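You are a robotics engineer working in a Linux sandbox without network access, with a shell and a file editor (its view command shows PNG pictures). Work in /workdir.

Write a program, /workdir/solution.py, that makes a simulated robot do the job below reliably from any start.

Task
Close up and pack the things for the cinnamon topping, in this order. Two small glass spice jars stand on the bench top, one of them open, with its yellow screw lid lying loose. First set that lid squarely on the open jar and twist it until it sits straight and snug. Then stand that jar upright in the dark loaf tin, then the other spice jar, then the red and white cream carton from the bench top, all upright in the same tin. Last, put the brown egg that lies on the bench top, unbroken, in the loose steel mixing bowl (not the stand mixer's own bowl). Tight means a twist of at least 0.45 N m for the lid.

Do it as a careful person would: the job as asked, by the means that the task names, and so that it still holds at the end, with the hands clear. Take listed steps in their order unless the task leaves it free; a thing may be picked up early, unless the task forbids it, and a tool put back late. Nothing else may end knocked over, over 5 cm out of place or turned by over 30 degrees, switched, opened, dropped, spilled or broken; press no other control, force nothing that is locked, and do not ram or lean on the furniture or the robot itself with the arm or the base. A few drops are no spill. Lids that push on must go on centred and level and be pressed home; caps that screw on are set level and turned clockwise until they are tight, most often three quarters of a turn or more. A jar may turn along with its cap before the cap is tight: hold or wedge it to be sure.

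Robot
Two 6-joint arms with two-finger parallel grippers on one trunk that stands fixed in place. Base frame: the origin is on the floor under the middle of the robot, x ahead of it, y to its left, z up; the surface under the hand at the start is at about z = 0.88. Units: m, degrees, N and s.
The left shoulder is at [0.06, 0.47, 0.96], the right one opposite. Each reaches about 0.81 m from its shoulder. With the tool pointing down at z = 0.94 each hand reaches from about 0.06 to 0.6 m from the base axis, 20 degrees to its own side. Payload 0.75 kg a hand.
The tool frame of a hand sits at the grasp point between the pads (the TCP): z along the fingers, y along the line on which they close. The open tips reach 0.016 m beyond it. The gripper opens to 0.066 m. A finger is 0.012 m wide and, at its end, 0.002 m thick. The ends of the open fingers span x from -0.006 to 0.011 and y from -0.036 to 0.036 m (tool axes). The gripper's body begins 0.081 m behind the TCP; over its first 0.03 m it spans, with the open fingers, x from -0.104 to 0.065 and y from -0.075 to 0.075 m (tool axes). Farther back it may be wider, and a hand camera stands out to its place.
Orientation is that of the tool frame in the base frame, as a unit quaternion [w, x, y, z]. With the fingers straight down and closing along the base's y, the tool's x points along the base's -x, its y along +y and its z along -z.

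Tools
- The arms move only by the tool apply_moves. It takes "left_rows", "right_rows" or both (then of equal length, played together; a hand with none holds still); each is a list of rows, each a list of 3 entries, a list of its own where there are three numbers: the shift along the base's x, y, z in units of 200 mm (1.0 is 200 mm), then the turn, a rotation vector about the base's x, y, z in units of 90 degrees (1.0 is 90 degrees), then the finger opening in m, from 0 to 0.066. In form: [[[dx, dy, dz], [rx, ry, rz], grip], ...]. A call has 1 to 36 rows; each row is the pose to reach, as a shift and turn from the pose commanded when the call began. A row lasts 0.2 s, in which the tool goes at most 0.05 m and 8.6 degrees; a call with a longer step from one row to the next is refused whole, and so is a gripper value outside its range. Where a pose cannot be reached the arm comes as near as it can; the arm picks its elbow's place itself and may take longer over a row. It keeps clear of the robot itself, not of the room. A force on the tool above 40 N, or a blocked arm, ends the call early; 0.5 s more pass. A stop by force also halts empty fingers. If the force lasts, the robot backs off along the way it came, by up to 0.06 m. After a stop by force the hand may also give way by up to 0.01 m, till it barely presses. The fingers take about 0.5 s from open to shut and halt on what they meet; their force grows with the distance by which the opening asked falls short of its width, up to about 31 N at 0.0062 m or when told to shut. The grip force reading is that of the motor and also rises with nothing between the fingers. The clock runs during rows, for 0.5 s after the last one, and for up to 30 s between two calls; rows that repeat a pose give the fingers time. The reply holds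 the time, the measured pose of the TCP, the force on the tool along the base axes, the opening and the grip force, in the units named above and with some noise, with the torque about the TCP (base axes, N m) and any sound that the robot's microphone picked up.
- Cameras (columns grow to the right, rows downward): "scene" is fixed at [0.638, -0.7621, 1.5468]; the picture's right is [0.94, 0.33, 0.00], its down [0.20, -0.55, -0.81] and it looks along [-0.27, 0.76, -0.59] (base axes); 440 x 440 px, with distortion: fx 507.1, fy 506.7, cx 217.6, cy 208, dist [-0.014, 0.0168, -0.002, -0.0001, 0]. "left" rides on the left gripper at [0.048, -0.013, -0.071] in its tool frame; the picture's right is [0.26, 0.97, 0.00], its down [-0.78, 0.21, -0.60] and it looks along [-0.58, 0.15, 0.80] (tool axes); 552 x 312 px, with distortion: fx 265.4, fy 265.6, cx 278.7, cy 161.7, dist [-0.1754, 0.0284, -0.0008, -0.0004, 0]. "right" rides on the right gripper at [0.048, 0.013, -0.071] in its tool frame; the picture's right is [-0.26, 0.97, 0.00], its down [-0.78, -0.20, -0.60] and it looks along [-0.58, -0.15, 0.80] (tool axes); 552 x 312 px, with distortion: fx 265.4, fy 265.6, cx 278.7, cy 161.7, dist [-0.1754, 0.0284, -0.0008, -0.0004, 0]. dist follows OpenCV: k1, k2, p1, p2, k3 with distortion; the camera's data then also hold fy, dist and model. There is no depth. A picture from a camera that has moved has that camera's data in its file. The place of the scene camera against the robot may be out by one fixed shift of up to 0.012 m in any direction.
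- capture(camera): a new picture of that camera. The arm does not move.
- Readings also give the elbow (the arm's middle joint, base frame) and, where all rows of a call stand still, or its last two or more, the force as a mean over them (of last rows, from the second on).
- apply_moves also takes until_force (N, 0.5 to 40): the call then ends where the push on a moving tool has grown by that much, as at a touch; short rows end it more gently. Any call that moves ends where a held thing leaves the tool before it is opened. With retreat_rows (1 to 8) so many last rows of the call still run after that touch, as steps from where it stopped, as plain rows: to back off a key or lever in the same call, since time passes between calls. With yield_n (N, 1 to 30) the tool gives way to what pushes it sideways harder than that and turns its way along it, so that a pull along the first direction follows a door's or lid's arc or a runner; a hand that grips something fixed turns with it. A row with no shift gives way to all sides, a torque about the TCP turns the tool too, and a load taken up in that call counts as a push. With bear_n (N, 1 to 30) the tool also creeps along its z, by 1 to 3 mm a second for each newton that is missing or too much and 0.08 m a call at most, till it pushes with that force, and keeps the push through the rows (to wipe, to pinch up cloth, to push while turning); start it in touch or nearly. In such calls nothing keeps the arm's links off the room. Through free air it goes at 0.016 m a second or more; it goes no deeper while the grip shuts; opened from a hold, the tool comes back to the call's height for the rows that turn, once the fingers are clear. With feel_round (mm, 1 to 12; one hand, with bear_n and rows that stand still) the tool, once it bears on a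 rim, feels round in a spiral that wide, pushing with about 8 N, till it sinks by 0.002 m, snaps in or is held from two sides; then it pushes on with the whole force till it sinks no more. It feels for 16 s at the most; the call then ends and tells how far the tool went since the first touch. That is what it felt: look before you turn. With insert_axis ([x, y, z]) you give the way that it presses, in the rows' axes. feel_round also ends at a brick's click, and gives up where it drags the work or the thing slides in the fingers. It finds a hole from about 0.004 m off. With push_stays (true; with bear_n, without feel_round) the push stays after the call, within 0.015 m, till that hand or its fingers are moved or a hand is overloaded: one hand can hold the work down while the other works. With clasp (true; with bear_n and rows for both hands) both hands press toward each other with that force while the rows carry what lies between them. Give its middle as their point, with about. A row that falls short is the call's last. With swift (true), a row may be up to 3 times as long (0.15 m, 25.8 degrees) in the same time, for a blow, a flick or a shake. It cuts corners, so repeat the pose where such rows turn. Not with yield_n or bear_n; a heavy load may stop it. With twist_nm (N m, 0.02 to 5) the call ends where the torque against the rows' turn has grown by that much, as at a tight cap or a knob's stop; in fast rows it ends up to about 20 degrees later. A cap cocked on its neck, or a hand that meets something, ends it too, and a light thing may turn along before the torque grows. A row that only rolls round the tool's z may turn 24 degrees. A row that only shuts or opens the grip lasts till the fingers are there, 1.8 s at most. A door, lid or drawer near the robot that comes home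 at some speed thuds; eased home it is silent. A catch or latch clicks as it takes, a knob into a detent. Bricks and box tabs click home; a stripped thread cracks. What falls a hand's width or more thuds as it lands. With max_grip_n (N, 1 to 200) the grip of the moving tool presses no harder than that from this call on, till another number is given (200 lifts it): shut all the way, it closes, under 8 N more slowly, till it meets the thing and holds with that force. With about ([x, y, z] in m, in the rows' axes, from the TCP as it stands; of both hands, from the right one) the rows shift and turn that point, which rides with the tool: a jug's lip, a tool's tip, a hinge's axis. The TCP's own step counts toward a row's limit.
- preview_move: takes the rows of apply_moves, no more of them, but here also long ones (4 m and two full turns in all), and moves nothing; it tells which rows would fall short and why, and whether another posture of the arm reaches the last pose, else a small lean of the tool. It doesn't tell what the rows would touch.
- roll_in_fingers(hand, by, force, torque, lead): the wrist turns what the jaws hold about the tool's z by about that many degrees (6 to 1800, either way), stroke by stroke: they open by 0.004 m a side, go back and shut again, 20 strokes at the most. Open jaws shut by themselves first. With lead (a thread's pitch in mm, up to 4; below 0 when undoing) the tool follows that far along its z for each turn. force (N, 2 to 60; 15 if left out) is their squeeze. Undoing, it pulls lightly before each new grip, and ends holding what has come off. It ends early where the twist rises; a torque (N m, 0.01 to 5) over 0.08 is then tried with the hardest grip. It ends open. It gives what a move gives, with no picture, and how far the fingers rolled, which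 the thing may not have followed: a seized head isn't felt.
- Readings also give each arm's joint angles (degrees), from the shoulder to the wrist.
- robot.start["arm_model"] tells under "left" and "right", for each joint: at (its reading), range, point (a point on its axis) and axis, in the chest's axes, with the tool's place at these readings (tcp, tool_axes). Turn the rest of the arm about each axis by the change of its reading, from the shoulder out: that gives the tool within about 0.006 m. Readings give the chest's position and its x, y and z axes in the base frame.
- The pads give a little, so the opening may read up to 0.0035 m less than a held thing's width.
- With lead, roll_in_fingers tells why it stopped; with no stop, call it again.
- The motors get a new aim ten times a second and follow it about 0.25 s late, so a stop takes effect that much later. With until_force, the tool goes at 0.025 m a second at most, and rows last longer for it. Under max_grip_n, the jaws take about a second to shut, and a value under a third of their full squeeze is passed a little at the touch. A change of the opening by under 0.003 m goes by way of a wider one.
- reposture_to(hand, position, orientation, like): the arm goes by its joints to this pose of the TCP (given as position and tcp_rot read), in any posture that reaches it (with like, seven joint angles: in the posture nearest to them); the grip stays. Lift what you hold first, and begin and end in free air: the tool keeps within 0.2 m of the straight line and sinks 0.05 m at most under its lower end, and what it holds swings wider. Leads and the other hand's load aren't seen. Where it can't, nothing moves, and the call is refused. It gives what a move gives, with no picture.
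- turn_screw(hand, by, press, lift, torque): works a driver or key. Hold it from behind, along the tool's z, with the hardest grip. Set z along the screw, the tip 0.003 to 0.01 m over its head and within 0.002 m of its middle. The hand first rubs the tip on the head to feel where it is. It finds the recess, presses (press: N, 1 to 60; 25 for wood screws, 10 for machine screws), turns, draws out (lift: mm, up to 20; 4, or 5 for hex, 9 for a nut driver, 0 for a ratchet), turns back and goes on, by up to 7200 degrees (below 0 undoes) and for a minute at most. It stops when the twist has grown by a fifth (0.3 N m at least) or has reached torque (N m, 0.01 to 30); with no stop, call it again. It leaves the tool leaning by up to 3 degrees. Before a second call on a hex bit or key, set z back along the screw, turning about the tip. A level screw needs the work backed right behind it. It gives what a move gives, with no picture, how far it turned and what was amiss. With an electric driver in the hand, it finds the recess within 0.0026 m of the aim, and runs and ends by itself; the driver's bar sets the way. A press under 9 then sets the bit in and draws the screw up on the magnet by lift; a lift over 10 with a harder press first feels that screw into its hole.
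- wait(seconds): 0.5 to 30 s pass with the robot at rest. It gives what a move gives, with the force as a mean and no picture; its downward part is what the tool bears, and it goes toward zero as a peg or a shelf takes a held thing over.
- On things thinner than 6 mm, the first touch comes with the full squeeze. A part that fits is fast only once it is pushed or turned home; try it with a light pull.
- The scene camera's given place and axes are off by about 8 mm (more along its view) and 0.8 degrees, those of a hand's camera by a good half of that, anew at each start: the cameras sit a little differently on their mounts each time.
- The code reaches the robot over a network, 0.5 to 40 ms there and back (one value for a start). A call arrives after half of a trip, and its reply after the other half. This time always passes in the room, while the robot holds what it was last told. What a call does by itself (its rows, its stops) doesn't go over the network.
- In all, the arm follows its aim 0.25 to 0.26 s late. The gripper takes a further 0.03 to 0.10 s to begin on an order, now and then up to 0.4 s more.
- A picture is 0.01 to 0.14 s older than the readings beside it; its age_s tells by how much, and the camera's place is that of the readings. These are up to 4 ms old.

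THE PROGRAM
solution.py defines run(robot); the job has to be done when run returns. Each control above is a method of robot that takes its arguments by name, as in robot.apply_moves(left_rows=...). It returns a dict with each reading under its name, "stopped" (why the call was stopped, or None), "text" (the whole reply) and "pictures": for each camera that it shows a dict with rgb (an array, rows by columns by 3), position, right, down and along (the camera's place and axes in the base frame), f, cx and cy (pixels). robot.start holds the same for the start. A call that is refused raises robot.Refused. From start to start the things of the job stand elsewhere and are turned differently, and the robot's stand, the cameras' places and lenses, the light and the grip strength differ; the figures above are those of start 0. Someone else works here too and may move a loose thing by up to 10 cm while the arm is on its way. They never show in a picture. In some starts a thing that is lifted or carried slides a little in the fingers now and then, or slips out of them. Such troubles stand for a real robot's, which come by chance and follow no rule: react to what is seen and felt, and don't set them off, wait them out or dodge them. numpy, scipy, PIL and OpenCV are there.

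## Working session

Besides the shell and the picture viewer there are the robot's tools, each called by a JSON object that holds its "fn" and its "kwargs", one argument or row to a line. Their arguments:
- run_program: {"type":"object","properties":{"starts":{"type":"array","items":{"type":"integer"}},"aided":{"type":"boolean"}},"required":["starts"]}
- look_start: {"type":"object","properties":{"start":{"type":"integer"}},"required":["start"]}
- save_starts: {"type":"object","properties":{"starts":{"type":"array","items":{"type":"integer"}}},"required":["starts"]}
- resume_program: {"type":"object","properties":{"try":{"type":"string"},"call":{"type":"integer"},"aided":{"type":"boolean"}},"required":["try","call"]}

Start 0 reads:
time: 0.0
left_position: [0.3003, 0.4701, 1.1587]
left_tcp_rot: [-0.003, 0.001, 1.0, -0.001]
left_wrist_force: [0.5, -0.5, 0.9]
left_wrist_torque: [0.02, 0.02, -0.02]
left_width: 0.066
left_grasp_force: 0.1
left_joint angles: [-0.1, -19.3, 0.0, 90.7, 0.1, 108.9, -0.2]
left_elbow: [0.0172, 0.4698, 1.2629]
right_position: [0.2631, -0.1233, 1.1616]
right_tcp_rot: [-0.003, 0.0, 1.0, -0.004]
right_wrist_force: [0.8, 1.2, 1.7]
right_wrist_torque: [0.02, -0.01, -0.02]
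right_width: 0.066
right_grasp_force: 0.0
right_joint angles: [59.6, 14.2, 0.0, 51.0, 0.1, 115.3, 59.6]
right_elbow: [0.126, -0.3572, 1.2361]
chest position: [0.0, 0.0002, 0.96]
chest axes: [[1.0, -0.0002, 0.0], [0.0002, 1.0, 0.0], [0.0, 0.0, 1.0]]
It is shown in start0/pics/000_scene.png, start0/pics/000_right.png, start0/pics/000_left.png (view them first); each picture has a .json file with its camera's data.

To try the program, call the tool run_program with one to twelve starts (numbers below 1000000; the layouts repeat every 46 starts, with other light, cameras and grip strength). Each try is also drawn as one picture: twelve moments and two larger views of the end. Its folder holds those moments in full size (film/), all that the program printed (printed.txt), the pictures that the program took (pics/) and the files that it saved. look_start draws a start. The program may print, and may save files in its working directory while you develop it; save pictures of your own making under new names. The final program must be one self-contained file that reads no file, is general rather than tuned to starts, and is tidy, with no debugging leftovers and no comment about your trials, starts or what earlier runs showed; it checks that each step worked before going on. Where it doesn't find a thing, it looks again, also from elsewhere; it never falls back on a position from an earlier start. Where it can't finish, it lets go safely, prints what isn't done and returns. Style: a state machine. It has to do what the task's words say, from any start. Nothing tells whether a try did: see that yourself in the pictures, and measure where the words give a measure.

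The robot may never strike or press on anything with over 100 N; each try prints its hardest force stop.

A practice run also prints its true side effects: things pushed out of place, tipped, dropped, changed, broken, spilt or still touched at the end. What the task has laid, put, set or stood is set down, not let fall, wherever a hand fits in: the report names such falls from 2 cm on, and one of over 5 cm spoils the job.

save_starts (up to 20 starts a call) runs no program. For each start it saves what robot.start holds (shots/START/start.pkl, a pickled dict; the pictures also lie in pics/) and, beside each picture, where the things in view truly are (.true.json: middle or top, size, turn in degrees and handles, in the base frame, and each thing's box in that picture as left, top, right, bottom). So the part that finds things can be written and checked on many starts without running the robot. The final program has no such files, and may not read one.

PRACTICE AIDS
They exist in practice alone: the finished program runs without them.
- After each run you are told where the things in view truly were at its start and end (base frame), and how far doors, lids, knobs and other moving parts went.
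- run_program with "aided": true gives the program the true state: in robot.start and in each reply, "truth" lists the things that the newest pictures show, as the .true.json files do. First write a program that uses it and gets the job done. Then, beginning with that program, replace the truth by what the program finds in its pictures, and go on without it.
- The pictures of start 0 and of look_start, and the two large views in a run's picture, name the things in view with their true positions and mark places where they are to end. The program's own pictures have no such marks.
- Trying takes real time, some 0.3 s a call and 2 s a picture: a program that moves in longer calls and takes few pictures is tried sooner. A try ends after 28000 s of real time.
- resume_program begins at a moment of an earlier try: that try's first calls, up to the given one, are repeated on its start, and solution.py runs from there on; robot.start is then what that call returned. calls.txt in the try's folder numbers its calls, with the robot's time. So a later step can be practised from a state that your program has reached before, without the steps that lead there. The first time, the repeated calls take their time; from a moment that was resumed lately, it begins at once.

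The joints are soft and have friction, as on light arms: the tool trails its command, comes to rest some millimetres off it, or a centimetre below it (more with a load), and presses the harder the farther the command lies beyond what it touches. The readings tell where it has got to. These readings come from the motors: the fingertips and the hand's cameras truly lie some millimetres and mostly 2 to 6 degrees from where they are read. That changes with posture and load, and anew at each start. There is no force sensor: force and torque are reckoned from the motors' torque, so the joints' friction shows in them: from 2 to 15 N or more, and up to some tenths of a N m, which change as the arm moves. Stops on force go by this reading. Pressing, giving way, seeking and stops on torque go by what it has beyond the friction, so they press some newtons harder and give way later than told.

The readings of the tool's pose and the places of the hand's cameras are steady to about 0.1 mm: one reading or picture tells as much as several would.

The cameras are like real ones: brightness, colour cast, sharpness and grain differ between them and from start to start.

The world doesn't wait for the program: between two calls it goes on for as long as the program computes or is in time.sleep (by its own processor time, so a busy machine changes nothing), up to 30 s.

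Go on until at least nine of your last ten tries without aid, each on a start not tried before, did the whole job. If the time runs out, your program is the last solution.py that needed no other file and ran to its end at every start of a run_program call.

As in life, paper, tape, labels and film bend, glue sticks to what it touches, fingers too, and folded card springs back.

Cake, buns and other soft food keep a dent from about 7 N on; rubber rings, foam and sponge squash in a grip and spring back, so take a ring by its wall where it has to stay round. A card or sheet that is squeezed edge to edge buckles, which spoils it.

```bash
cd /workdir; ls -laR . | head -50; cat start0/pics/*.json; nproc; free -g; python3 -V; pip list 2>/dev/null
```

```text
.:
total 16
drwxr-xr-x  4 agent agent 4096 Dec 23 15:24 .
drwxr-xr-x 22 root  root  4096 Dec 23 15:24 ..
drwxr-xr-x  2 agent agent 4096 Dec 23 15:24 pics
drwxr-xr-x  3 agent agent 4096 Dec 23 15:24 start0

./pics:
total 8
drwxr-xr-x 2 agent agent 4096 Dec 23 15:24 .
drwxr-xr-x 4 agent agent 4096 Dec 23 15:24 ..

./start0:
total 12
drwxr-xr-x 3 agent agent 4096 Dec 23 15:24 .
drwxr-xr-x 4 agent agent 4096 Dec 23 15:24 ..
drwxr-xr-x 2 agent agent 4096 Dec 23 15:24 pics

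./start0/pics:
total 764
drwxr-xr-x 2 agent agent   4096 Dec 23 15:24 .
drwxr-xr-x 3 agent agent   4096 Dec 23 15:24 ..
-rw-r--r-- 1 agent agent    277 Jan  1  1970 000_left.json
-rw-r--r-- 1 agent agent 245194 Jan  1  1970 000_left.png
-rw-r--r-- 1 agent agent    279 Jan  1  1970 000_right.json
-rw-r--r-- 1 agent agent 241498 Jan  1  1970 000_right.png
-rw-r--r-- 1 agent agent    274 Jan  1  1970 000_scene.json
-rw-r--r-- 1 agent agent 272245 Jan  1  1970 000_scene.png
{"position": [0.2535, 0.4582, 1.2302], "right": [-0.2549, 0.967, -0.0009], "down": [0.7794, 0.206, 0.5917], "along": [0.5724, 0.1501, -0.8062], "f": 265.4, "cx": 278.7, "cy": 161.7, "fy": 265.6, "dist": [-0.1754, 0.0284, -0.0008, -0.0004, 0], "model": "radial", "age_s": 0.019}{"position": [0.2155, -0.1093, 1.2335], "right": [0.2562, 0.9666, -0.0103], "down": [0.7796, -0.2003, 0.5934], "along": [0.5715, -0.16, -0.8049], "f": 265.4, "cx": 278.7, "cy": 161.7, "fy": 265.6, "dist": [-0.1754, 0.0284, -0.0008, -0.0004, 0], "model": "radial", "age_s": 0.026}{"position": [0.638, -0.7621, 1.5468], "right": [0.9427, 0.3338, 0.0], "down": [0.1958, -0.553, -0.8099], "along": [-0.2703, 0.7634, -0.5866], "f": 507.1, "cx": 217.6, "cy": 208.0, "fy": 506.7, "dist": [-0.014, 0.0168, -0.002, -0.0001, 0], "model": "radial", "age_s": 0.024}2
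               total        used        free      shared  buff/cache   available
Mem:               3           0           3           0           0           3
Swap:              0           0           0
Python 3.13.15
```

View /workdir/start0/pics/000_scene.png

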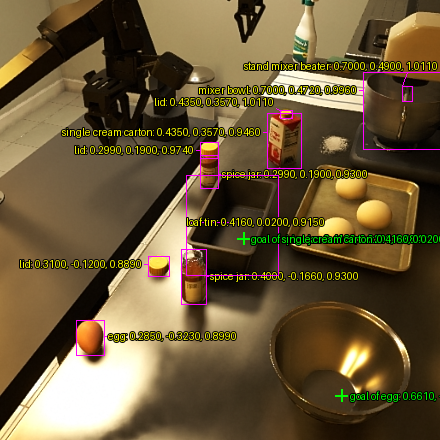

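View /workdir/start0/pics/000_right.png

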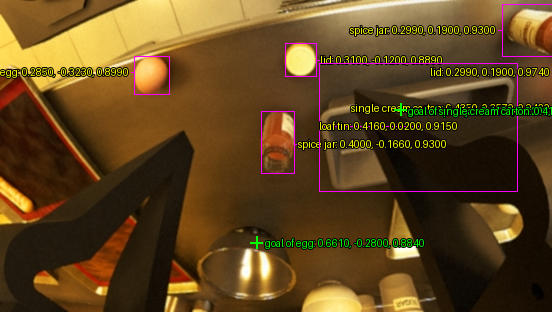

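View /workdir/start0/pics/000_left.png

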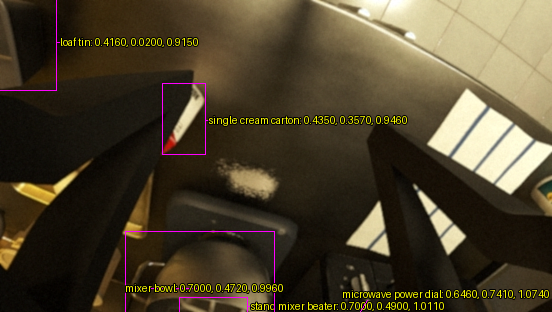

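{"fn": "save_starts", "kwargs": {
  "starts": [0,1,2,3,4,5,6,7,8,9,10,11,12,13,14,15,16,17,18,19]
}}

```text
shots/0: start.pkl, pics/000_scene.true.json, pics/000_right.true.json, pics/000_left.true.json
shots/1: start.pkl, pics/000_scene.true.json, pics/000_right.true.json, pics/000_left.true.json
shots/2: start.pkl, pics/000_scene.true.json, pics/000_right.true.json, pics/000_left.true.json
shots/3: start.pkl, pics/000_scene.true.json, pics/000_right.true.json, pics/000_left.true.json
shots/4: start.pkl, pics/000_scene.true.json, pics/000_right.true.json, pics/000_left.true.json
shots/5: start.pkl, pics/000_scene.true.json, pics/000_right.true.json, pics/000_left.true.json
shots/6: start.pkl, pics/000_scene.true.json, pics/000_right.true.json, pics/000_left.true.json
shots/7: start.pkl, pics/000_scene.true.json, pics/000_right.true.json, pics/000_left.true.json
shots/8: start.pkl, pics/000_scene.true.json, pics/000_right.true.json, pics/000_left.true.json
shots/9: start.pkl, pics/000_scene.true.json, pics/000_right.true.json, pics/000_left.true.json
shots/10: start.pkl, pics/000_scene.true.json, pics/000_right.true.json, pics/000_left.true.json
shots/11: start.pkl, pics/000_scene.true.json, pics/000_right.true.json, pics/000_left.true.json
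shots/12: start.pkl, pics/000_scene.true.json, pics/000_right.true.json, pics/000_left.true.json
shots/13: start.pkl, pics/000_scene.true.json, pics/000_right.true.json, pics/000_left.true.json
shots/14: start.pkl, pics/000_scene.true.json, pics/000_right.true.json, pics/000_left.true.json
shots/15: start.pkl, pics/000_scene.true.json, pics/000_right.true.json, pics/000_left.true.json
shots/16: start.pkl, pics/000_scene.true.json, pics/000_right.true.json, pics/000_left.true.json
shots/17: start.pkl, pics/000_scene.true.json, pics/000_right.true.json, pics/000_left.true.json
shots/18: start.pkl, pics/000_scene.true.json, pics/000_right.true.json, pics/000_left.true.json
shots/19: start.pkl, pics/000_scene.true.json, pics/000_right.true.json, pics/000_left.true.json
```

```bash
cd /workdir; python3 -c "
import numpy, scipy, cv2, PIL
print(numpy.__version__, scipy.__version__, cv2.__version__, PIL.__version__)
import importlib
for m in ['torch','sklearn','skimage','matplotlib','numba','mujoco','jax']:
    try:
        importlib.import_module(m); print(m,'yes')
    except Exception as e: print(m,'no')
"; which gcc g++ cc clang; ls shots shots/0 shots/0/*
```

```text
2.3.5 1.16.1 4.12.0 12.3.0
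torch no
sklearn no
skimage no
matplotlib no
numba no
mujoco yes
jax no
shots/0/start.pkl

shots:
0
1
10
11
12
13
14
15
16
17
18
19
2
3
4
5
6
7
8
9

shots/0:
pics
start.pkl

shots/0/pics:
000_left.json
000_left.png
000_left.true.json
000_right.json
000_right.png
000_right.true.json
000_scene.json
000_scene.png
000_scene.true.jsonwhich: no gcc in (/usr/local/sbin:/usr/local/bin:/usr/sbin:/usr/bin:/sbin:/bin)
which: no g++ in (/usr/local/sbin:/usr/local/bin:/usr/sbin:/usr/bin:/sbin:/bin)
which: no cc in (/usr/local/sbin:/usr/local/bin:/usr/sbin:/usr/bin:/sbin:/bin)
which: no clang in (/usr/local/sbin:/usr/local/bin:/usr/sbin:/usr/bin:/sbin:/bin)
```

```bash
cd /workdir; mkdir -p dev; cat > dev/montage.py <<'E'
import sys, cv2, numpy as np, pickle
def mont(ims, cols):
    h=max(i.shape[0] for i in ims); w=max(i.shape[1] for i in ims)
    rows=(len(ims)+cols-1)//cols
    out=np.zeros((rows*h,cols*w,3),np.uint8)
    for k,i in enumerate(ims):
        r,c=divmod(k,cols); out[r*h:r*h+i.shape[0],c*w:c*w+i.shape[1]]=i
    return out
if __name__=='__main__':
    cam=sys.argv[1]; ss=[int(a) for a in sys.argv[3:]]
    ims=[]
    for s in ss:
        d=pickle.load(open(f'shots/{s}/start.pkl','rb'))
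        im=np.ascontiguousarray(d['pictures'][cam]['rgb'][:,:,::-1]); cv2.putText(im,str(s),(5,20),0,0.7,(0,255,0),2); ims.append(im)
    cv2.imwrite(sys.argv[2],mont(ims,3))
E
python3 dev/montage.py scene dev/m1.png 0 1 2 3 4 5 6 7 8; python3 dev/montage.py scene dev/m2.png 9 10 11 12 13 14 15 16 17
```

```text
(no output)
```

View /workdir/dev/m1.png

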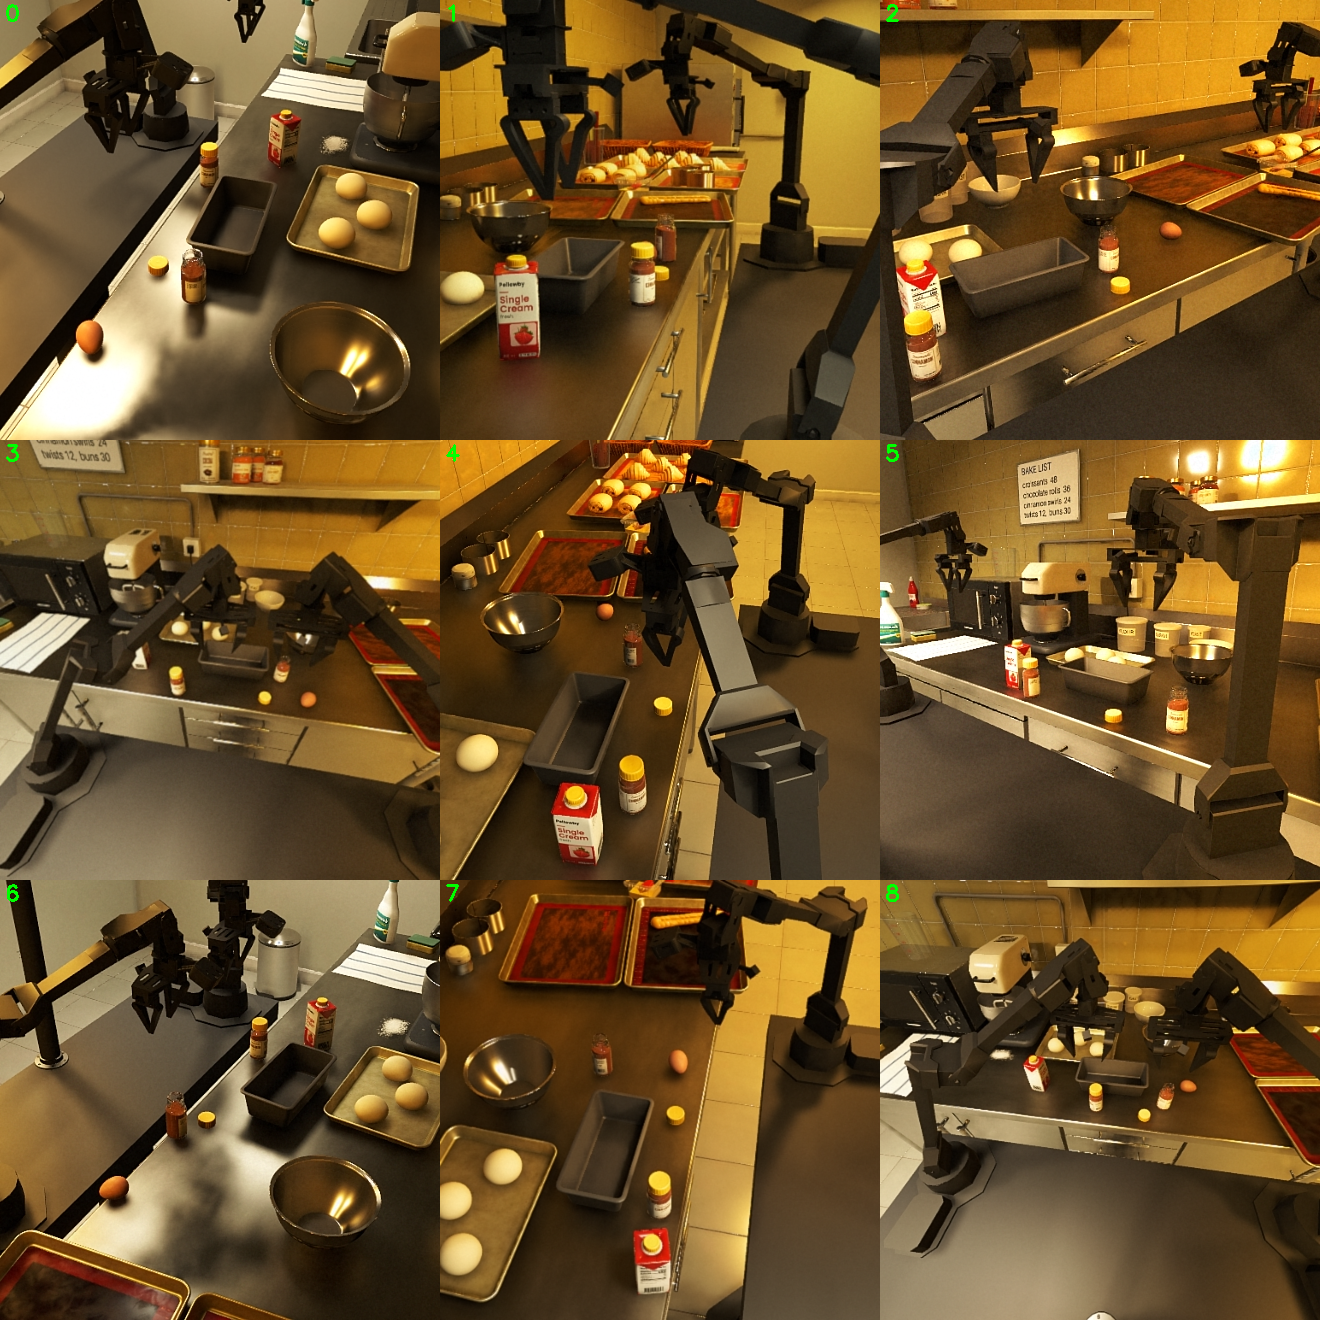

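{"fn": "save_starts", "kwargs": {
  "starts": [20,21,22,23,24,25,26,27,28,29,30,31,32,33]
}}

```text
shots/20: start.pkl, pics/000_scene.true.json, pics/000_right.true.json, pics/000_left.true.json
shots/21: start.pkl, pics/000_scene.true.json, pics/000_right.true.json, pics/000_left.true.json
shots/22: start.pkl, pics/000_scene.true.json, pics/000_right.true.json, pics/000_left.true.json
shots/23: start.pkl, pics/000_scene.true.json, pics/000_right.true.json, pics/000_left.true.json
shots/24: start.pkl, pics/000_scene.true.json, pics/000_right.true.json, pics/000_left.true.json
shots/25: start.pkl, pics/000_scene.true.json, pics/000_right.true.json, pics/000_left.true.json
shots/26: start.pkl, pics/000_scene.true.json, pics/000_right.true.json, pics/000_left.true.json
shots/27: start.pkl, pics/000_scene.true.json, pics/000_right.true.json, pics/000_left.true.json
shots/28: start.pkl, pics/000_scene.true.json, pics/000_right.true.json, pics/000_left.true.json
shots/29: start.pkl, pics/000_scene.true.json, pics/000_right.true.json, pics/000_left.true.json
shots/30: start.pkl, pics/000_scene.true.json, pics/000_right.true.json, pics/000_left.true.json
shots/31: start.pkl, pics/000_scene.true.json, pics/000_right.true.json, pics/000_left.true.json
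shots/32: start.pkl, pics/000_scene.true.json, pics/000_right.true.json, pics/000_left.true.json
shots/33: start.pkl, pics/000_scene.true.json, pics/000_right.true.json, pics/000_left.true.json
```

```bash
cd /workdir; python3 dev/montage.py right dev/m1.png 0 1 2 3 4 5 6 7 8 9 10 11; cat > dev/lay.py <<'E'
import json,glob,pickle,numpy as np,os
for s in sorted(int(x) for x in os.listdir('shots')):
    th={}
    for c in ['scene','left','right']:
        for t in json.load(open(f'shots/{s}/pics/000_{c}.true.json'))['things']:
            p=t.get('centre',t.get('top'))
            th[(t['name'],tuple(p))]=t
    d=pickle.load(open(f'shots/{s}/start.pkl','rb'))
    o=[]
    for (n,p),t in sorted(th.items()):
        if n in('spice jar','single cream carton','egg','bowl','lid','loaf tin'):
            if n=='lid' and p[2]>0.92: continue
            o.append(f"{n[:6]}({p[0]:.3f},{p[1]:.3f},{p[2]:.3f}|{t['yaw']:.0f})")
    print(s,' '.join(o))
    print('    L',d['left_position'],'R',d['right_position'],d['chest position'], d['pictures']['right']['f'], d['pictures']['scene']['position'])
E
python3 dev/lay.py
```

```text
0 bowl(0.661,-0.280,0.884|-158) egg(0.285,-0.323,0.899|34) lid(0.310,-0.120,0.889|-90) loaf t(0.416,0.020,0.915|93) single(0.435,0.357,0.946|-38) spice (0.299,0.190,0.930|9) spice (0.400,-0.166,0.930|113)
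    L [0.3003, 0.4701, 1.1587] R [0.2631, -0.1233, 1.1616] [0.0, 0.0002, 0.96] 265.4 [ 0.638  -0.7621  1.5468]
1 egg(0.355,-0.222,0.900|8) lid(0.310,-0.120,0.889|-90) loaf t(0.440,0.000,0.915|-90) single(0.437,0.253,0.946|-158) spice (0.311,0.030,0.930|-108) spice (0.318,-0.239,0.930|40)
    L [0.3004, 0.47, 1.1612] R [0.2797, -0.2179, 1.1628] [-0.0001, 0.0002, 0.96] 265.4 [0.1128 1.0056 1.2473]
2 egg(0.421,-0.270,0.899|144) lid(0.310,-0.020,0.889|-90) loaf t(0.417,0.143,0.915|-95) single(0.402,0.339,0.946|-178) spice (0.294,0.373,0.930|-116) spice (0.386,-0.049,0.930|-70)
    L [0.2959, 0.196, 1.1625] R [0.3006, -0.4705, 1.158] [-0.0001, 0.0001, 0.9598] 265.4 [-0.3283  0.5066  1.3758]
3 egg(0.366,-0.208,0.900|-123) lid(0.360,-0.070,0.889|-90) loaf t(0.490,0.050,0.915|-90) single(0.444,0.397,0.946|5) spice (0.342,0.222,0.930|-71) spice (0.462,-0.124,0.930|-93)
    L [0.2815, 0.0761, 1.1604] R [0.2731, -0.0979, 1.1606] [-0.0001, 0.0002, 0.9599] 265.4 [-0.1061  0.0175  1.5021]
4 egg(0.524,-0.385,0.900|165) lid(0.310,-0.070,0.889|-90) loaf t(0.440,0.050,0.915|-90) single(0.373,0.260,0.946|4) spice (0.316,0.168,0.930|-139) spice (0.406,-0.211,0.930|83)
    L [0.2768, 0.0885, 1.1612] R [0.2595, -0.129, 1.1615] [-0.0001, 0.0001, 0.96] 265.4 [0.1787 0.6447 1.5679]
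5 egg(0.457,-0.401,0.899|137) lid(0.310,-0.120,0.889|-90) loaf t(0.440,0.000,0.915|-90) single(0.331,0.230,0.946|89) spice (0.296,0.140,0.930|69) spice (0.340,-0.264,0.930|-75)
    L [0.3002, 0.4701, 1.1595] R [0.2883, -0.2068, 1.1623] [0.0001, 0.0, 0.9599] 265.4 [-0.3193 -0.5585  1.2534]
6 bowl(0.638,-0.232,0.884|31) egg(0.268,-0.345,0.899|-45) lid(0.310,-0.070,0.889|-90) loaf t(0.427,0.105,0.915|-93) single(0.402,0.346,0.946|-38) spice (0.273,-0.133,0.930|174) spice (0.289,0.227,0.930|-7)
    L [0.2631, 0.1227, 1.1611] R [0.2561, -0.1358, 1.1617] [-0.0, -0.0002, 0.96] 265.4 [ 0.8439 -0.9617  1.7374]
7 bowl(0.710,-0.167,0.884|95) egg(0.379,-0.316,0.899|15) lid(0.360,-0.170,0.889|-90) loaf t(0.468,-0.034,0.915|88) single(0.339,0.185,0.946|106) spice (0.352,0.054,0.930|-147) spice (0.546,-0.276,0.930|94)
    L [0.3007, 0.4699, 1.1794] R [0.2993, -0.1902, 1.1823] [0.0001, 0.0, 0.96] 265.4 [0.2544 0.5735 1.806 ]
8 egg(0.450,-0.224,0.899|16) lid(0.310,-0.070,0.889|-90) loaf t(0.440,0.050,0.915|-90) single(0.397,0.313,0.946|-8) spice (0.325,0.092,0.930|-156) spice (0.364,-0.133,0.930|-29)
    L [0.2742, 0.0963, 1.1609] R [0.268, -0.1114, 1.1611] [-0.0001, -0.0001, 0.96] 265.4 [-0.1151  0.0137  1.4868]
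9 bowl(0.628,-0.247,0.884|0) egg(0.325,-0.308,0.899|4) lid(0.310,-0.120,0.889|-90) loaf t(0.402,0.075,0.915|90) single(0.401,0.292,0.946|158) spice (0.274,0.148,0.930|7) spice (0.404,-0.215,0.930|160)
    L [0.2753, 0.0926, 1.1612] R [0.2832, -0.2136, 1.1621] [0.0001, 0.0, 0.96] 265.4 [0.793  0.7165 2.0033]
10 egg(0.492,-0.254,0.900|-20) lid(0.410,-0.070,0.889|-90) loaf t(0.466,0.089,0.915|179) single(0.490,0.413,0.946|-41) spice (0.387,0.358,0.930|-6) spice (0.447,-0.194,0.930|-153)
    L [0.2746, 0.0958, 1.1617] R [0.2533, -0.1414, 1.1622] [0.0001, 0.0, 0.96] 265.4 [-0.1064  0.0081  1.4993]
11 egg(0.503,-0.359,0.899|-170) lid(0.360,-0.120,0.889|-90) loaf t(0.490,0.000,0.915|-90) single(0.416,0.350,0.946|-171) spice (0.339,-0.194,0.930|11) spice (0.424,0.258,0.930|-79)
    L [0.278, 0.0857, 1.1612] R [0.2534, -0.142, 1.1623] [0.0001, 0.0001, 0.9601] 265.4 [-0.4873 -0.8649  1.3375]
12 bowl(0.740,-0.187,0.884|-92) egg(0.586,-0.346,0.900|76) lid(0.360,-0.070,0.889|-90) loaf t(0.490,0.050,0.915|-90) single(0.485,0.329,0.946|167) spice (0.371,-0.206,0.930|178) spice (0.383,0.272,0.930|-43)
    L [0.3006, 0.4698, 1.1597] R [0.2968, -0.1937, 1.1627] [-0.0002, 0.0, 0.9601] 265.4 [ 0.3796 -0.4821  1.8434]
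13 egg(0.487,-0.360,0.900|76) lid(0.360,-0.070,0.889|-90) loaf t(0.490,0.050,0.915|-90) single(0.507,0.297,0.946|-126) spice (0.322,0.113,0.930|-179) spice (0.418,-0.174,0.930|-18)
    L [0.3007, 0.4696, 1.1579] R [0.2589, -0.1308, 1.1617] [0.0001, -0.0002, 0.96] 265.4 [0.1499 0.6165 1.7431]
14 egg(0.478,-0.380,0.899|118) lid(0.310,-0.120,0.889|-90) loaf t(0.440,0.000,0.915|-90) single(0.468,0.270,0.946|163) spice (0.275,0.259,0.930|-25) spice (0.356,-0.304,0.930|-99)
    L [0.3006, 0.4707, 1.1598] R [0.2729, -0.2261, 1.163] [0.0001, 0.0001, 0.9602] 265.4 [-0.4378 -0.4755  1.2343]
15 egg(0.531,-0.252,0.899|-111) lid(0.360,-0.020,0.889|-90) loaf t(0.490,0.100,0.915|-90) single(0.363,0.338,0.946|-161) spice (0.329,0.155,0.930|166) spice (0.495,-0.174,0.930|161)
    L [0.2705, 0.1056, 1.1612] R [0.2607, -0.127, 1.1611] [0.0003, -0.0001, 0.9601] 265.4 [0.1904 0.7022 1.6883]
16 bowl(0.678,-0.180,0.884|20) egg(0.479,-0.124,0.899|16) lid(0.360,-0.020,0.889|-90) loaf t(0.490,0.100,0.915|-90) single(0.460,0.419,0.946|85) spice (0.335,-0.213,0.930|139) spice (0.346,0.220,0.930|-171)
    L [0.2728, 0.1005, 1.1611] R [0.2641, -0.1211, 1.1613] [-0.0, -0.0002, 0.9599] 265.4 [ 1.0058 -0.1671  1.7461]
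17 egg(0.579,-0.312,0.899|172) lid(0.410,-0.070,0.889|-90) loaf t(0.540,0.050,0.915|-90) single(0.491,0.331,0.946|-154) spice (0.421,0.110,0.930|-3) spice (0.451,-0.253,0.930|-50)
    L [0.2743, 0.0967, 1.1611] R [0.2539, -0.1402, 1.1624] [-0.0001, -0.0001, 0.9599] 265.4 [-0.1082 -0.0026  1.4958]
18 egg(0.548,-0.168,0.900|-144) lid(0.360,-0.120,0.889|-90) loaf t(0.490,0.000,0.915|-90) single(0.337,0.254,0.946|79) spice (0.354,0.113,0.930|-26) spice (0.446,-0.294,0.930|50)
    L [0.3004, 0.4704, 1.1586] R [0.2772, -0.2207, 1.1626] [-0.0001, 0.0, 0.96] 265.4 [0.5673 0.781  1.6774]
19 egg(0.300,-0.383,0.899|-83) lid(0.310,-0.120,0.889|-90) loaf t(0.440,0.000,0.915|-90) single(0.347,0.272,0.946|-163) spice (0.286,0.065,0.930|-156) spice (0.288,-0.308,0.930|14)
    L [0.3005, 0.4705, 1.1589] R [0.2942, -0.1977, 1.1626] [0.0001, -0.0, 0.96] 265.4 [0.8866 1.0088 1.6903]
20 egg(0.430,-0.311,0.899|22) lid(0.310,-0.070,0.889|-90) loaf t(0.440,0.050,0.915|-90) single(0.428,0.304,0.946|-151) spice (0.313,-0.238,0.930|137) spice (0.313,0.291,0.930|-90)
    L [0.2746, 0.0944, 1.1614] R [0.3039, -0.1816, 1.1617] [-0.0, -0.0001, 0.9601] 265.4 [-0.9969  1.4913  1.7188]
21 egg(0.363,-0.422,0.899|-50) lid(0.360,-0.120,0.889|-90) loaf t(0.490,0.000,0.915|-90) single(0.473,0.347,0.946|-78) spice (0.346,0.233,0.930|-72) spice (0.404,-0.217,0.930|108)
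    L [0.2766, 0.0892, 1.1609] R [0.2528, -0.1415, 1.1614] [0.0002, -0.0001, 0.9598] 265.4 [ 0.151  -0.8408  1.461 ]
22 egg(0.454,-0.359,0.899|-40) lid(0.360,-0.070,0.889|-90) loaf t(0.490,0.050,0.915|-90) single(0.497,0.236,0.946|-78) spice (0.336,-0.136,0.930|-113) spice (0.373,0.314,0.930|95)
    L [0.3, 0.4696, 1.1585] R [0.2609, -0.1264, 1.1619] [0.0001, 0.0, 0.9599] 265.4 [-0.1073  0.7984  1.2308]
23 egg(0.466,-0.267,0.900|143) lid(0.360,-0.070,0.889|-90) loaf t(0.490,0.050,0.915|-90) single(0.477,0.255,0.946|-89) spice (0.366,0.134,0.930|-66) spice (0.414,-0.184,0.930|166)
    L [0.3007, 0.47, 1.1586] R [0.3055, -0.1793, 1.1617] [-0.0001, 0.0001, 0.96] 265.4 [-0.1787 -0.5268  1.2573]
24 egg(0.438,-0.415,0.899|-97) lid(0.310,-0.120,0.889|-90) loaf t(0.440,0.000,0.915|-90) single(0.381,0.256,0.946|-167) spice (0.280,0.081,0.930|126) spice (0.345,-0.228,0.930|-38)
    L [0.3008, 0.4697, 1.1603] R [0.3118, -0.2798, 1.1627] [0.0001, -0.0, 0.9599] 265.4 [-0.1088 -0.0072  1.4953]
25 egg(0.440,-0.196,0.899|127) lid(0.360,-0.020,0.889|-90) loaf t(0.490,0.100,0.915|-90) single(0.357,0.437,0.946|66) spice (0.362,-0.108,0.930|-106) spice (0.383,0.251,0.930|1)
    L [0.2675, 0.1135, 1.1617] R [0.2725, -0.0987, 1.1613] [0.0, -0.0, 0.9598] 265.4 [-0.3915 -0.8502  1.3106]
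26 egg(0.455,-0.314,0.900|-160) lid(0.360,-0.070,0.889|-90) loaf t(0.490,0.050,0.915|-90) single(0.511,0.335,0.946|169) spice (0.368,0.077,0.930|-111) spice (0.481,-0.205,0.930|-152)
    L [0.3003, 0.4698, 1.1852] R [0.298, -0.1926, 1.1888] [0.0001, -0.0, 0.96] 265.4 [-0.0917  0.6735  1.5671]
27 bowl(0.712,-0.123,0.884|-89) egg(0.502,-0.390,0.899|-57) lid(0.410,-0.070,0.889|-90) loaf t(0.540,0.050,0.915|-90) single(0.469,0.250,0.946|-17) spice (0.425,0.100,0.930|-156) spice (0.537,-0.158,0.930|-108)
    L [0.2716, 0.1029, 1.161] R [0.3017, -0.1865, 1.1621] [0.0002, 0.0, 0.9601] 265.4 [-0.1627  0.7626  2.3122]
28 bowl(0.721,-0.330,0.884|12) egg(0.472,-0.349,0.900|-129) lid(0.410,-0.120,0.889|-90) loaf t(0.540,0.000,0.915|-90) single(0.410,0.254,0.946|-83) spice (0.383,0.149,0.930|-56) spice (0.551,-0.223,0.930|-38)
    L [0.3006, 0.4705, 1.1785] R [0.297, -0.1939, 1.1826] [-0.0, -0.0, 0.96] 265.4 [-0.2895 -0.9726  2.2922]
29 egg(0.384,-0.339,0.899|18) lid(0.310,-0.120,0.889|-90) loaf t(0.440,0.000,0.915|-90) single(0.427,0.285,0.946|1) spice (0.299,0.222,0.930|139) spice (0.317,-0.292,0.930|179)
    L [0.3006, 0.4704, 1.1581] R [0.3071, -0.1777, 1.1615] [-0.0001, -0.0001, 0.9599] 265.4 [0.6416 0.7305 1.5775]
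30 egg(0.491,-0.371,0.900|98) lid(0.360,-0.070,0.889|-90) loaf t(0.490,0.050,0.915|-90) single(0.516,0.337,0.946|-79) spice (0.359,-0.202,0.930|-128) spice (0.364,0.201,0.930|-121)
    L [0.2767, 0.0886, 1.1605] R [0.3076, -0.1757, 1.1622] [0.0001, 0.0001, 0.96] 265.4 [0.0945 0.782  1.3249]
31 egg(0.472,-0.435,0.900|121) lid(0.360,-0.120,0.889|-90) loaf t(0.490,0.000,0.915|-90) single(0.498,0.343,0.946|-97) spice (0.333,0.090,0.930|-68) spice (0.369,-0.184,0.930|-31)
    L [0.3007, 0.4702, 1.1582] R [0.2555, -0.1375, 1.1616] [0.0, -0.0001, 0.9599] 265.4 [-0.8165 -1.7838  1.4014]
32 egg(0.406,-0.202,0.900|-67) lid(0.360,-0.070,0.889|-90) loaf t(0.490,0.050,0.915|-90) single(0.484,0.410,0.946|-126) spice (0.331,0.269,0.930|86) spice (0.352,-0.143,0.930|167)
    L [0.2691, 0.1099, 1.162] R [0.2615, -0.125, 1.1615] [-0.0001, 0.0001, 0.9601] 265.4 [-0.2688  0.8677  1.8933]
33 egg(0.463,-0.251,0.899|19) lid(0.310,-0.120,0.889|-90) loaf t(0.440,0.000,0.915|-90) single(0.307,0.309,0.946|-91) spice (0.309,0.227,0.930|-13) spice (0.330,-0.060,0.930|179)
    L [0.2687, 0.111, 1.1608] R [0.2554, -0.1377, 1.162] [0.0, -0.0, 0.9601] 265.4 [-0.5293 -0.8236  1.3571]
```

View /workdir/dev/m1.png

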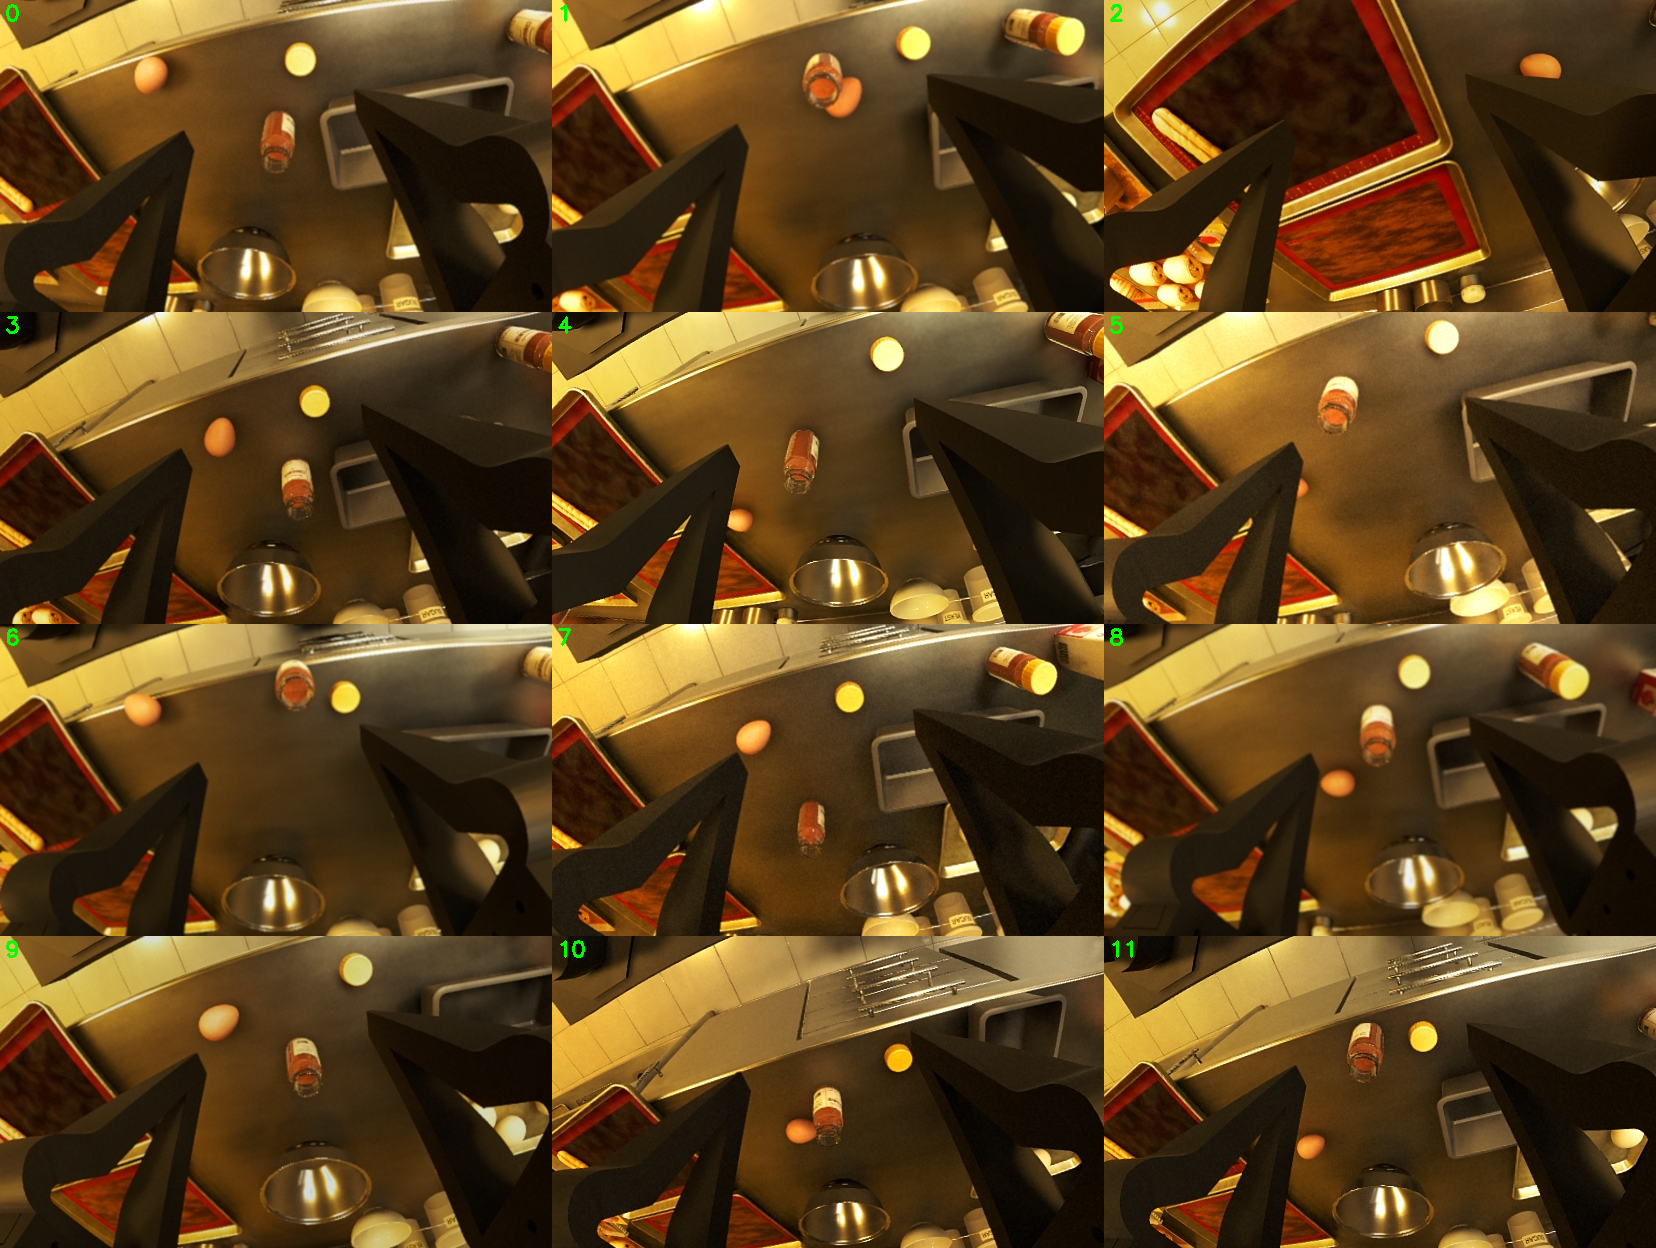

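```bash
cd /workdir; cat > solution.py <<'E'
import time, pickle, numpy as np
def run(robot):
    print([a for a in dir(robot) if not a.startswith('_')])
    t=time.time()
    r=robot.apply_moves(right_rows=[[[0,0,0.1*k/4],[0,0,0],0.066] for k in range(1,5)])
    print('dt',time.time()-t, r.keys(), list(r['pictures'].keys()))
    print(r['text'])
    t=time.time()
    r=robot.capture(camera='right')
    print('dt',time.time()-t, r.keys(), list(r['pictures'].keys()))
    print(r['text'])
    print(r.get('truth'))
    t=time.time()
    r=robot.preview_move(right_rows=[[[2,0,0],[0,0,0],0.066]])
    print('dt',time.time()-t, r)
    t=time.time()
    r=robot.wait(seconds=1)
    print('dt',time.time()-t, r['text'])
    r=robot.reposture_to(hand='right',position=[0.3,-0.3,1.2],orientation=[0,0,1,0])
    print('dt',time.time()-t, r['text'])
    r=robot.apply_moves(right_rows=[[[0,0,0],[0,0,0],0.0]])
    print(r['text'])
    r=robot.capture(camera='right')
    r=robot.roll_in_fingers(hand='right',by=90,force=15,torque=0.5,lead=2)
    print(r['text'])
E
```

```text
(no output)
```

{"fn": "run_program", "kwargs": {
  "starts": [0],
  "aided": true
}}

```text
start 0: the program ran to its end; ended at 7 s after 8 calls; force stops 0; side effects: none; picture: runs/003_start0/film.png
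truly, at the start (base frame, m): spice jar middle [0.4, -0.166, 0.93], turned 113.0 degrees; tin top [0.416, 0.02, 0.884], turned 93.0 degrees; spice jar middle [0.299, 0.19, 0.93], turned 9.0 degrees; single cream carton middle [0.435, 0.357, 0.946], turned -38.0 degrees; egg middle [0.285, -0.323, 0.899], turned 34.0 degrees; bowl top [0.661, -0.28, 0.884], turned -158.0 degrees; lid middle [0.435, 0.357, 1.011], turned -38.0 degrees; lid middle [0.31, -0.12, 0.889], turned -90.0 degrees; loaf tin middle [0.416, 0.02, 0.915], turned 93.0 degrees; lid middle [0.299, 0.19, 0.974], turned 9.0 degrees; stand mixer beater middle [0.7, 0.49, 1.011], turned to 0.0 degrees (shut 0.0, open 180.0); mixer bowl middle [0.7, 0.472, 0.996], turned -90.0 degrees; microwave power dial middle [0.646, 0.741, 1.074], turned to 180.0 degrees (shut 0.0, open 180.0)
truly, at the end (base frame, m): spice jar middle [0.4, -0.166, 0.93], turned 113.0 degrees; tin top [0.416, 0.02, 0.884], turned 93.0 degrees; spice jar middle [0.299, 0.19, 0.93], turned 9.0 degrees; single cream carton middle [0.435, 0.357, 0.946], turned -38.0 degrees; egg middle [0.285, -0.323, 0.899], turned 34.0 degrees; bowl top [0.661, -0.28, 0.884], turned -158.0 degrees; lid middle [0.435, 0.357, 1.011], turned -38.0 degrees; lid middle [0.299, 0.19, 0.974], turned 9.0 degrees; lid middle [0.31, -0.12, 0.889], turned -90.0 degrees; stand mixer beater middle [0.7, 0.49, 1.011], turned to 0.0 degrees (shut 0.0, open 180.0); mixer bowl middle [0.7, 0.472, 0.996], turned -90.0 degrees; loaf tin middle [0.416, 0.02, 0.915], turned 93.0 degrees; steel mixing bowl middle [0.661, -0.28, 0.927], turned -158.0 degrees; microwave power dial middle [0.646, 0.741, 1.074], turned to 180.0 degrees (shut 0.0, open 180.0)
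truly, parts that move: stand mixer beater turns from 0 (shut) to 180 (open) degrees: 0 at the start, 0 to 0 on the way, 0 at the end; microwave power dial turns from 0 (shut) to 180 (open) degrees: 180 at the start, 180 to 180 on the way, 180 at the end
: [[1.0, 0.0, 0.0], [0.0, 1.0, 0.0], [0.0, 0.0, 1.0]]
dt 3.634000778198242 time: 4.1
left_position: [0.3002, 0.4696, 1.1587]
left_tcp_rot: [-0.003, 0.001, 1.0, -0.003]
left_wrist_force: [-0.1, -0.9, -0.6]
left_wrist_torque: [0.1, 0.0, 0.02]
left_width: 0.066
left_grasp_force: 0.1
left_joint angles: [-0.2, -19.3, 0.0, 90.7, 0.3, 108.9, -0.2]
left_elbow: [0.0172, 0.4698, 1.2629]
right_position: [0.3055, -0.2949, 1.1921]
right_tcp_rot: [-0.012, 0.0, 1.0, -0.008]
right_wrist_force: [13.0, 9.9, 14.2]
right_wrist_torque: [-0.02, 0.07, 0.0]
right_width: 0.066
right_grasp_force: 0.1
right_joint angles: [35.5, -4.5, 0.0, 69.2, 0.1, 117.0, 35.4]
right_elbow: [0.0889, -0.4491, 1.2641]
chest position: [0.0, 0.0002, 0.96]
chest axes: [[1.0, -0.0001, 0.0], [0.0001, 1.0, 0.0], [0.0, 0.0, 1.0]]
time: 5.4
left_position: [0.3002, 0.4697, 1.1587]
left_tcp_rot: [-0.003, 0.001, 1.0, -0.003]
left_wrist_force: [0.4, -0.7, -0.6]
left_mean force: [0.1, -1.09, 0.26]
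left_wrist_torque: [0.08, -0.02, 0.05]
left_width: 0.066
left_grasp_force: 0.0
left_joint angles: [-0.2, -19.3, 0.0, 90.7, 0.3, 108.9, -0.2]
left_elbow: [0.0172, 0.4698, 1.2629]
right_position: [0.3056, -0.2957, 1.1919]
right_tcp_rot: [-0.013, 0.0, 1.0, -0.008]
right_wrist_force: [11.4, 8.8, 12.8]
right_mean force: [12.0, 9.58, 13.33]
right_wrist_torque: [-0.12, 0.03, -0.01]
right_width: 0.0
right_grasp_force: 24.5
right_joint angles: [35.3, -4.5, 0.0, 69.3, 0.1, 117.0, 35.2]
right_elbow: [0.0889, -0.4491, 1.2641]
right joints allow a turn about the tool's z of: [140.0, -210.0]
chest position: [0.0, 0.0002, 0.96]
chest axes: [[1.0, 0.0, 0.0], [0.0, 1.0, 0.0], [0.0, 0.0, 1.0]]
time: 7.4
left_position: [0.3002, 0.4697, 1.1587]
left_tcp_rot: [-0.003, 0.001, 1.0, -0.003]
left_wrist_force: [0.4, -0.7, -0.4]
left_mean force: [-0.08, -1.03, 0.26]
left_wrist_torque: [0.08, 0.0, 0.04]
left_width: 0.066
left_grasp_force: 0.1
left_joint angles: [-0.2, -19.3, 0.0, 90.7, 0.3, 108.9, -0.2]
left_elbow: [0.0172, 0.4698, 1.2629]
right_position: [0.3054, -0.2959, 1.1917]
right_tcp_rot: [-0.013, 0.0, 1.0, -0.009]
right_wrist_force: [11.4, 8.4, 12.9]
right_mean force: [11.73, 8.7, 12.44]
right_wrist_torque: [-0.1, 0.08, -0.04]
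right_width: 0.0
right_grasp_force: 24.6
right_joint angles: [35.3, -4.5, 0.0, 69.4, 0.1, 117.0, 35.2]
right_elbow: [0.0889, -0.4491, 1.2641]
chest position: [0.0, 0.0002, 0.96]
chest axes: [[1.0, 0.0, 0.0], [0.0, 1.0, 0.0], [0.0, 0.0, 1.0]]
fingers rolled: 0.0
strokes: 0
stopped: the jaws are shut, and hold nothing
```

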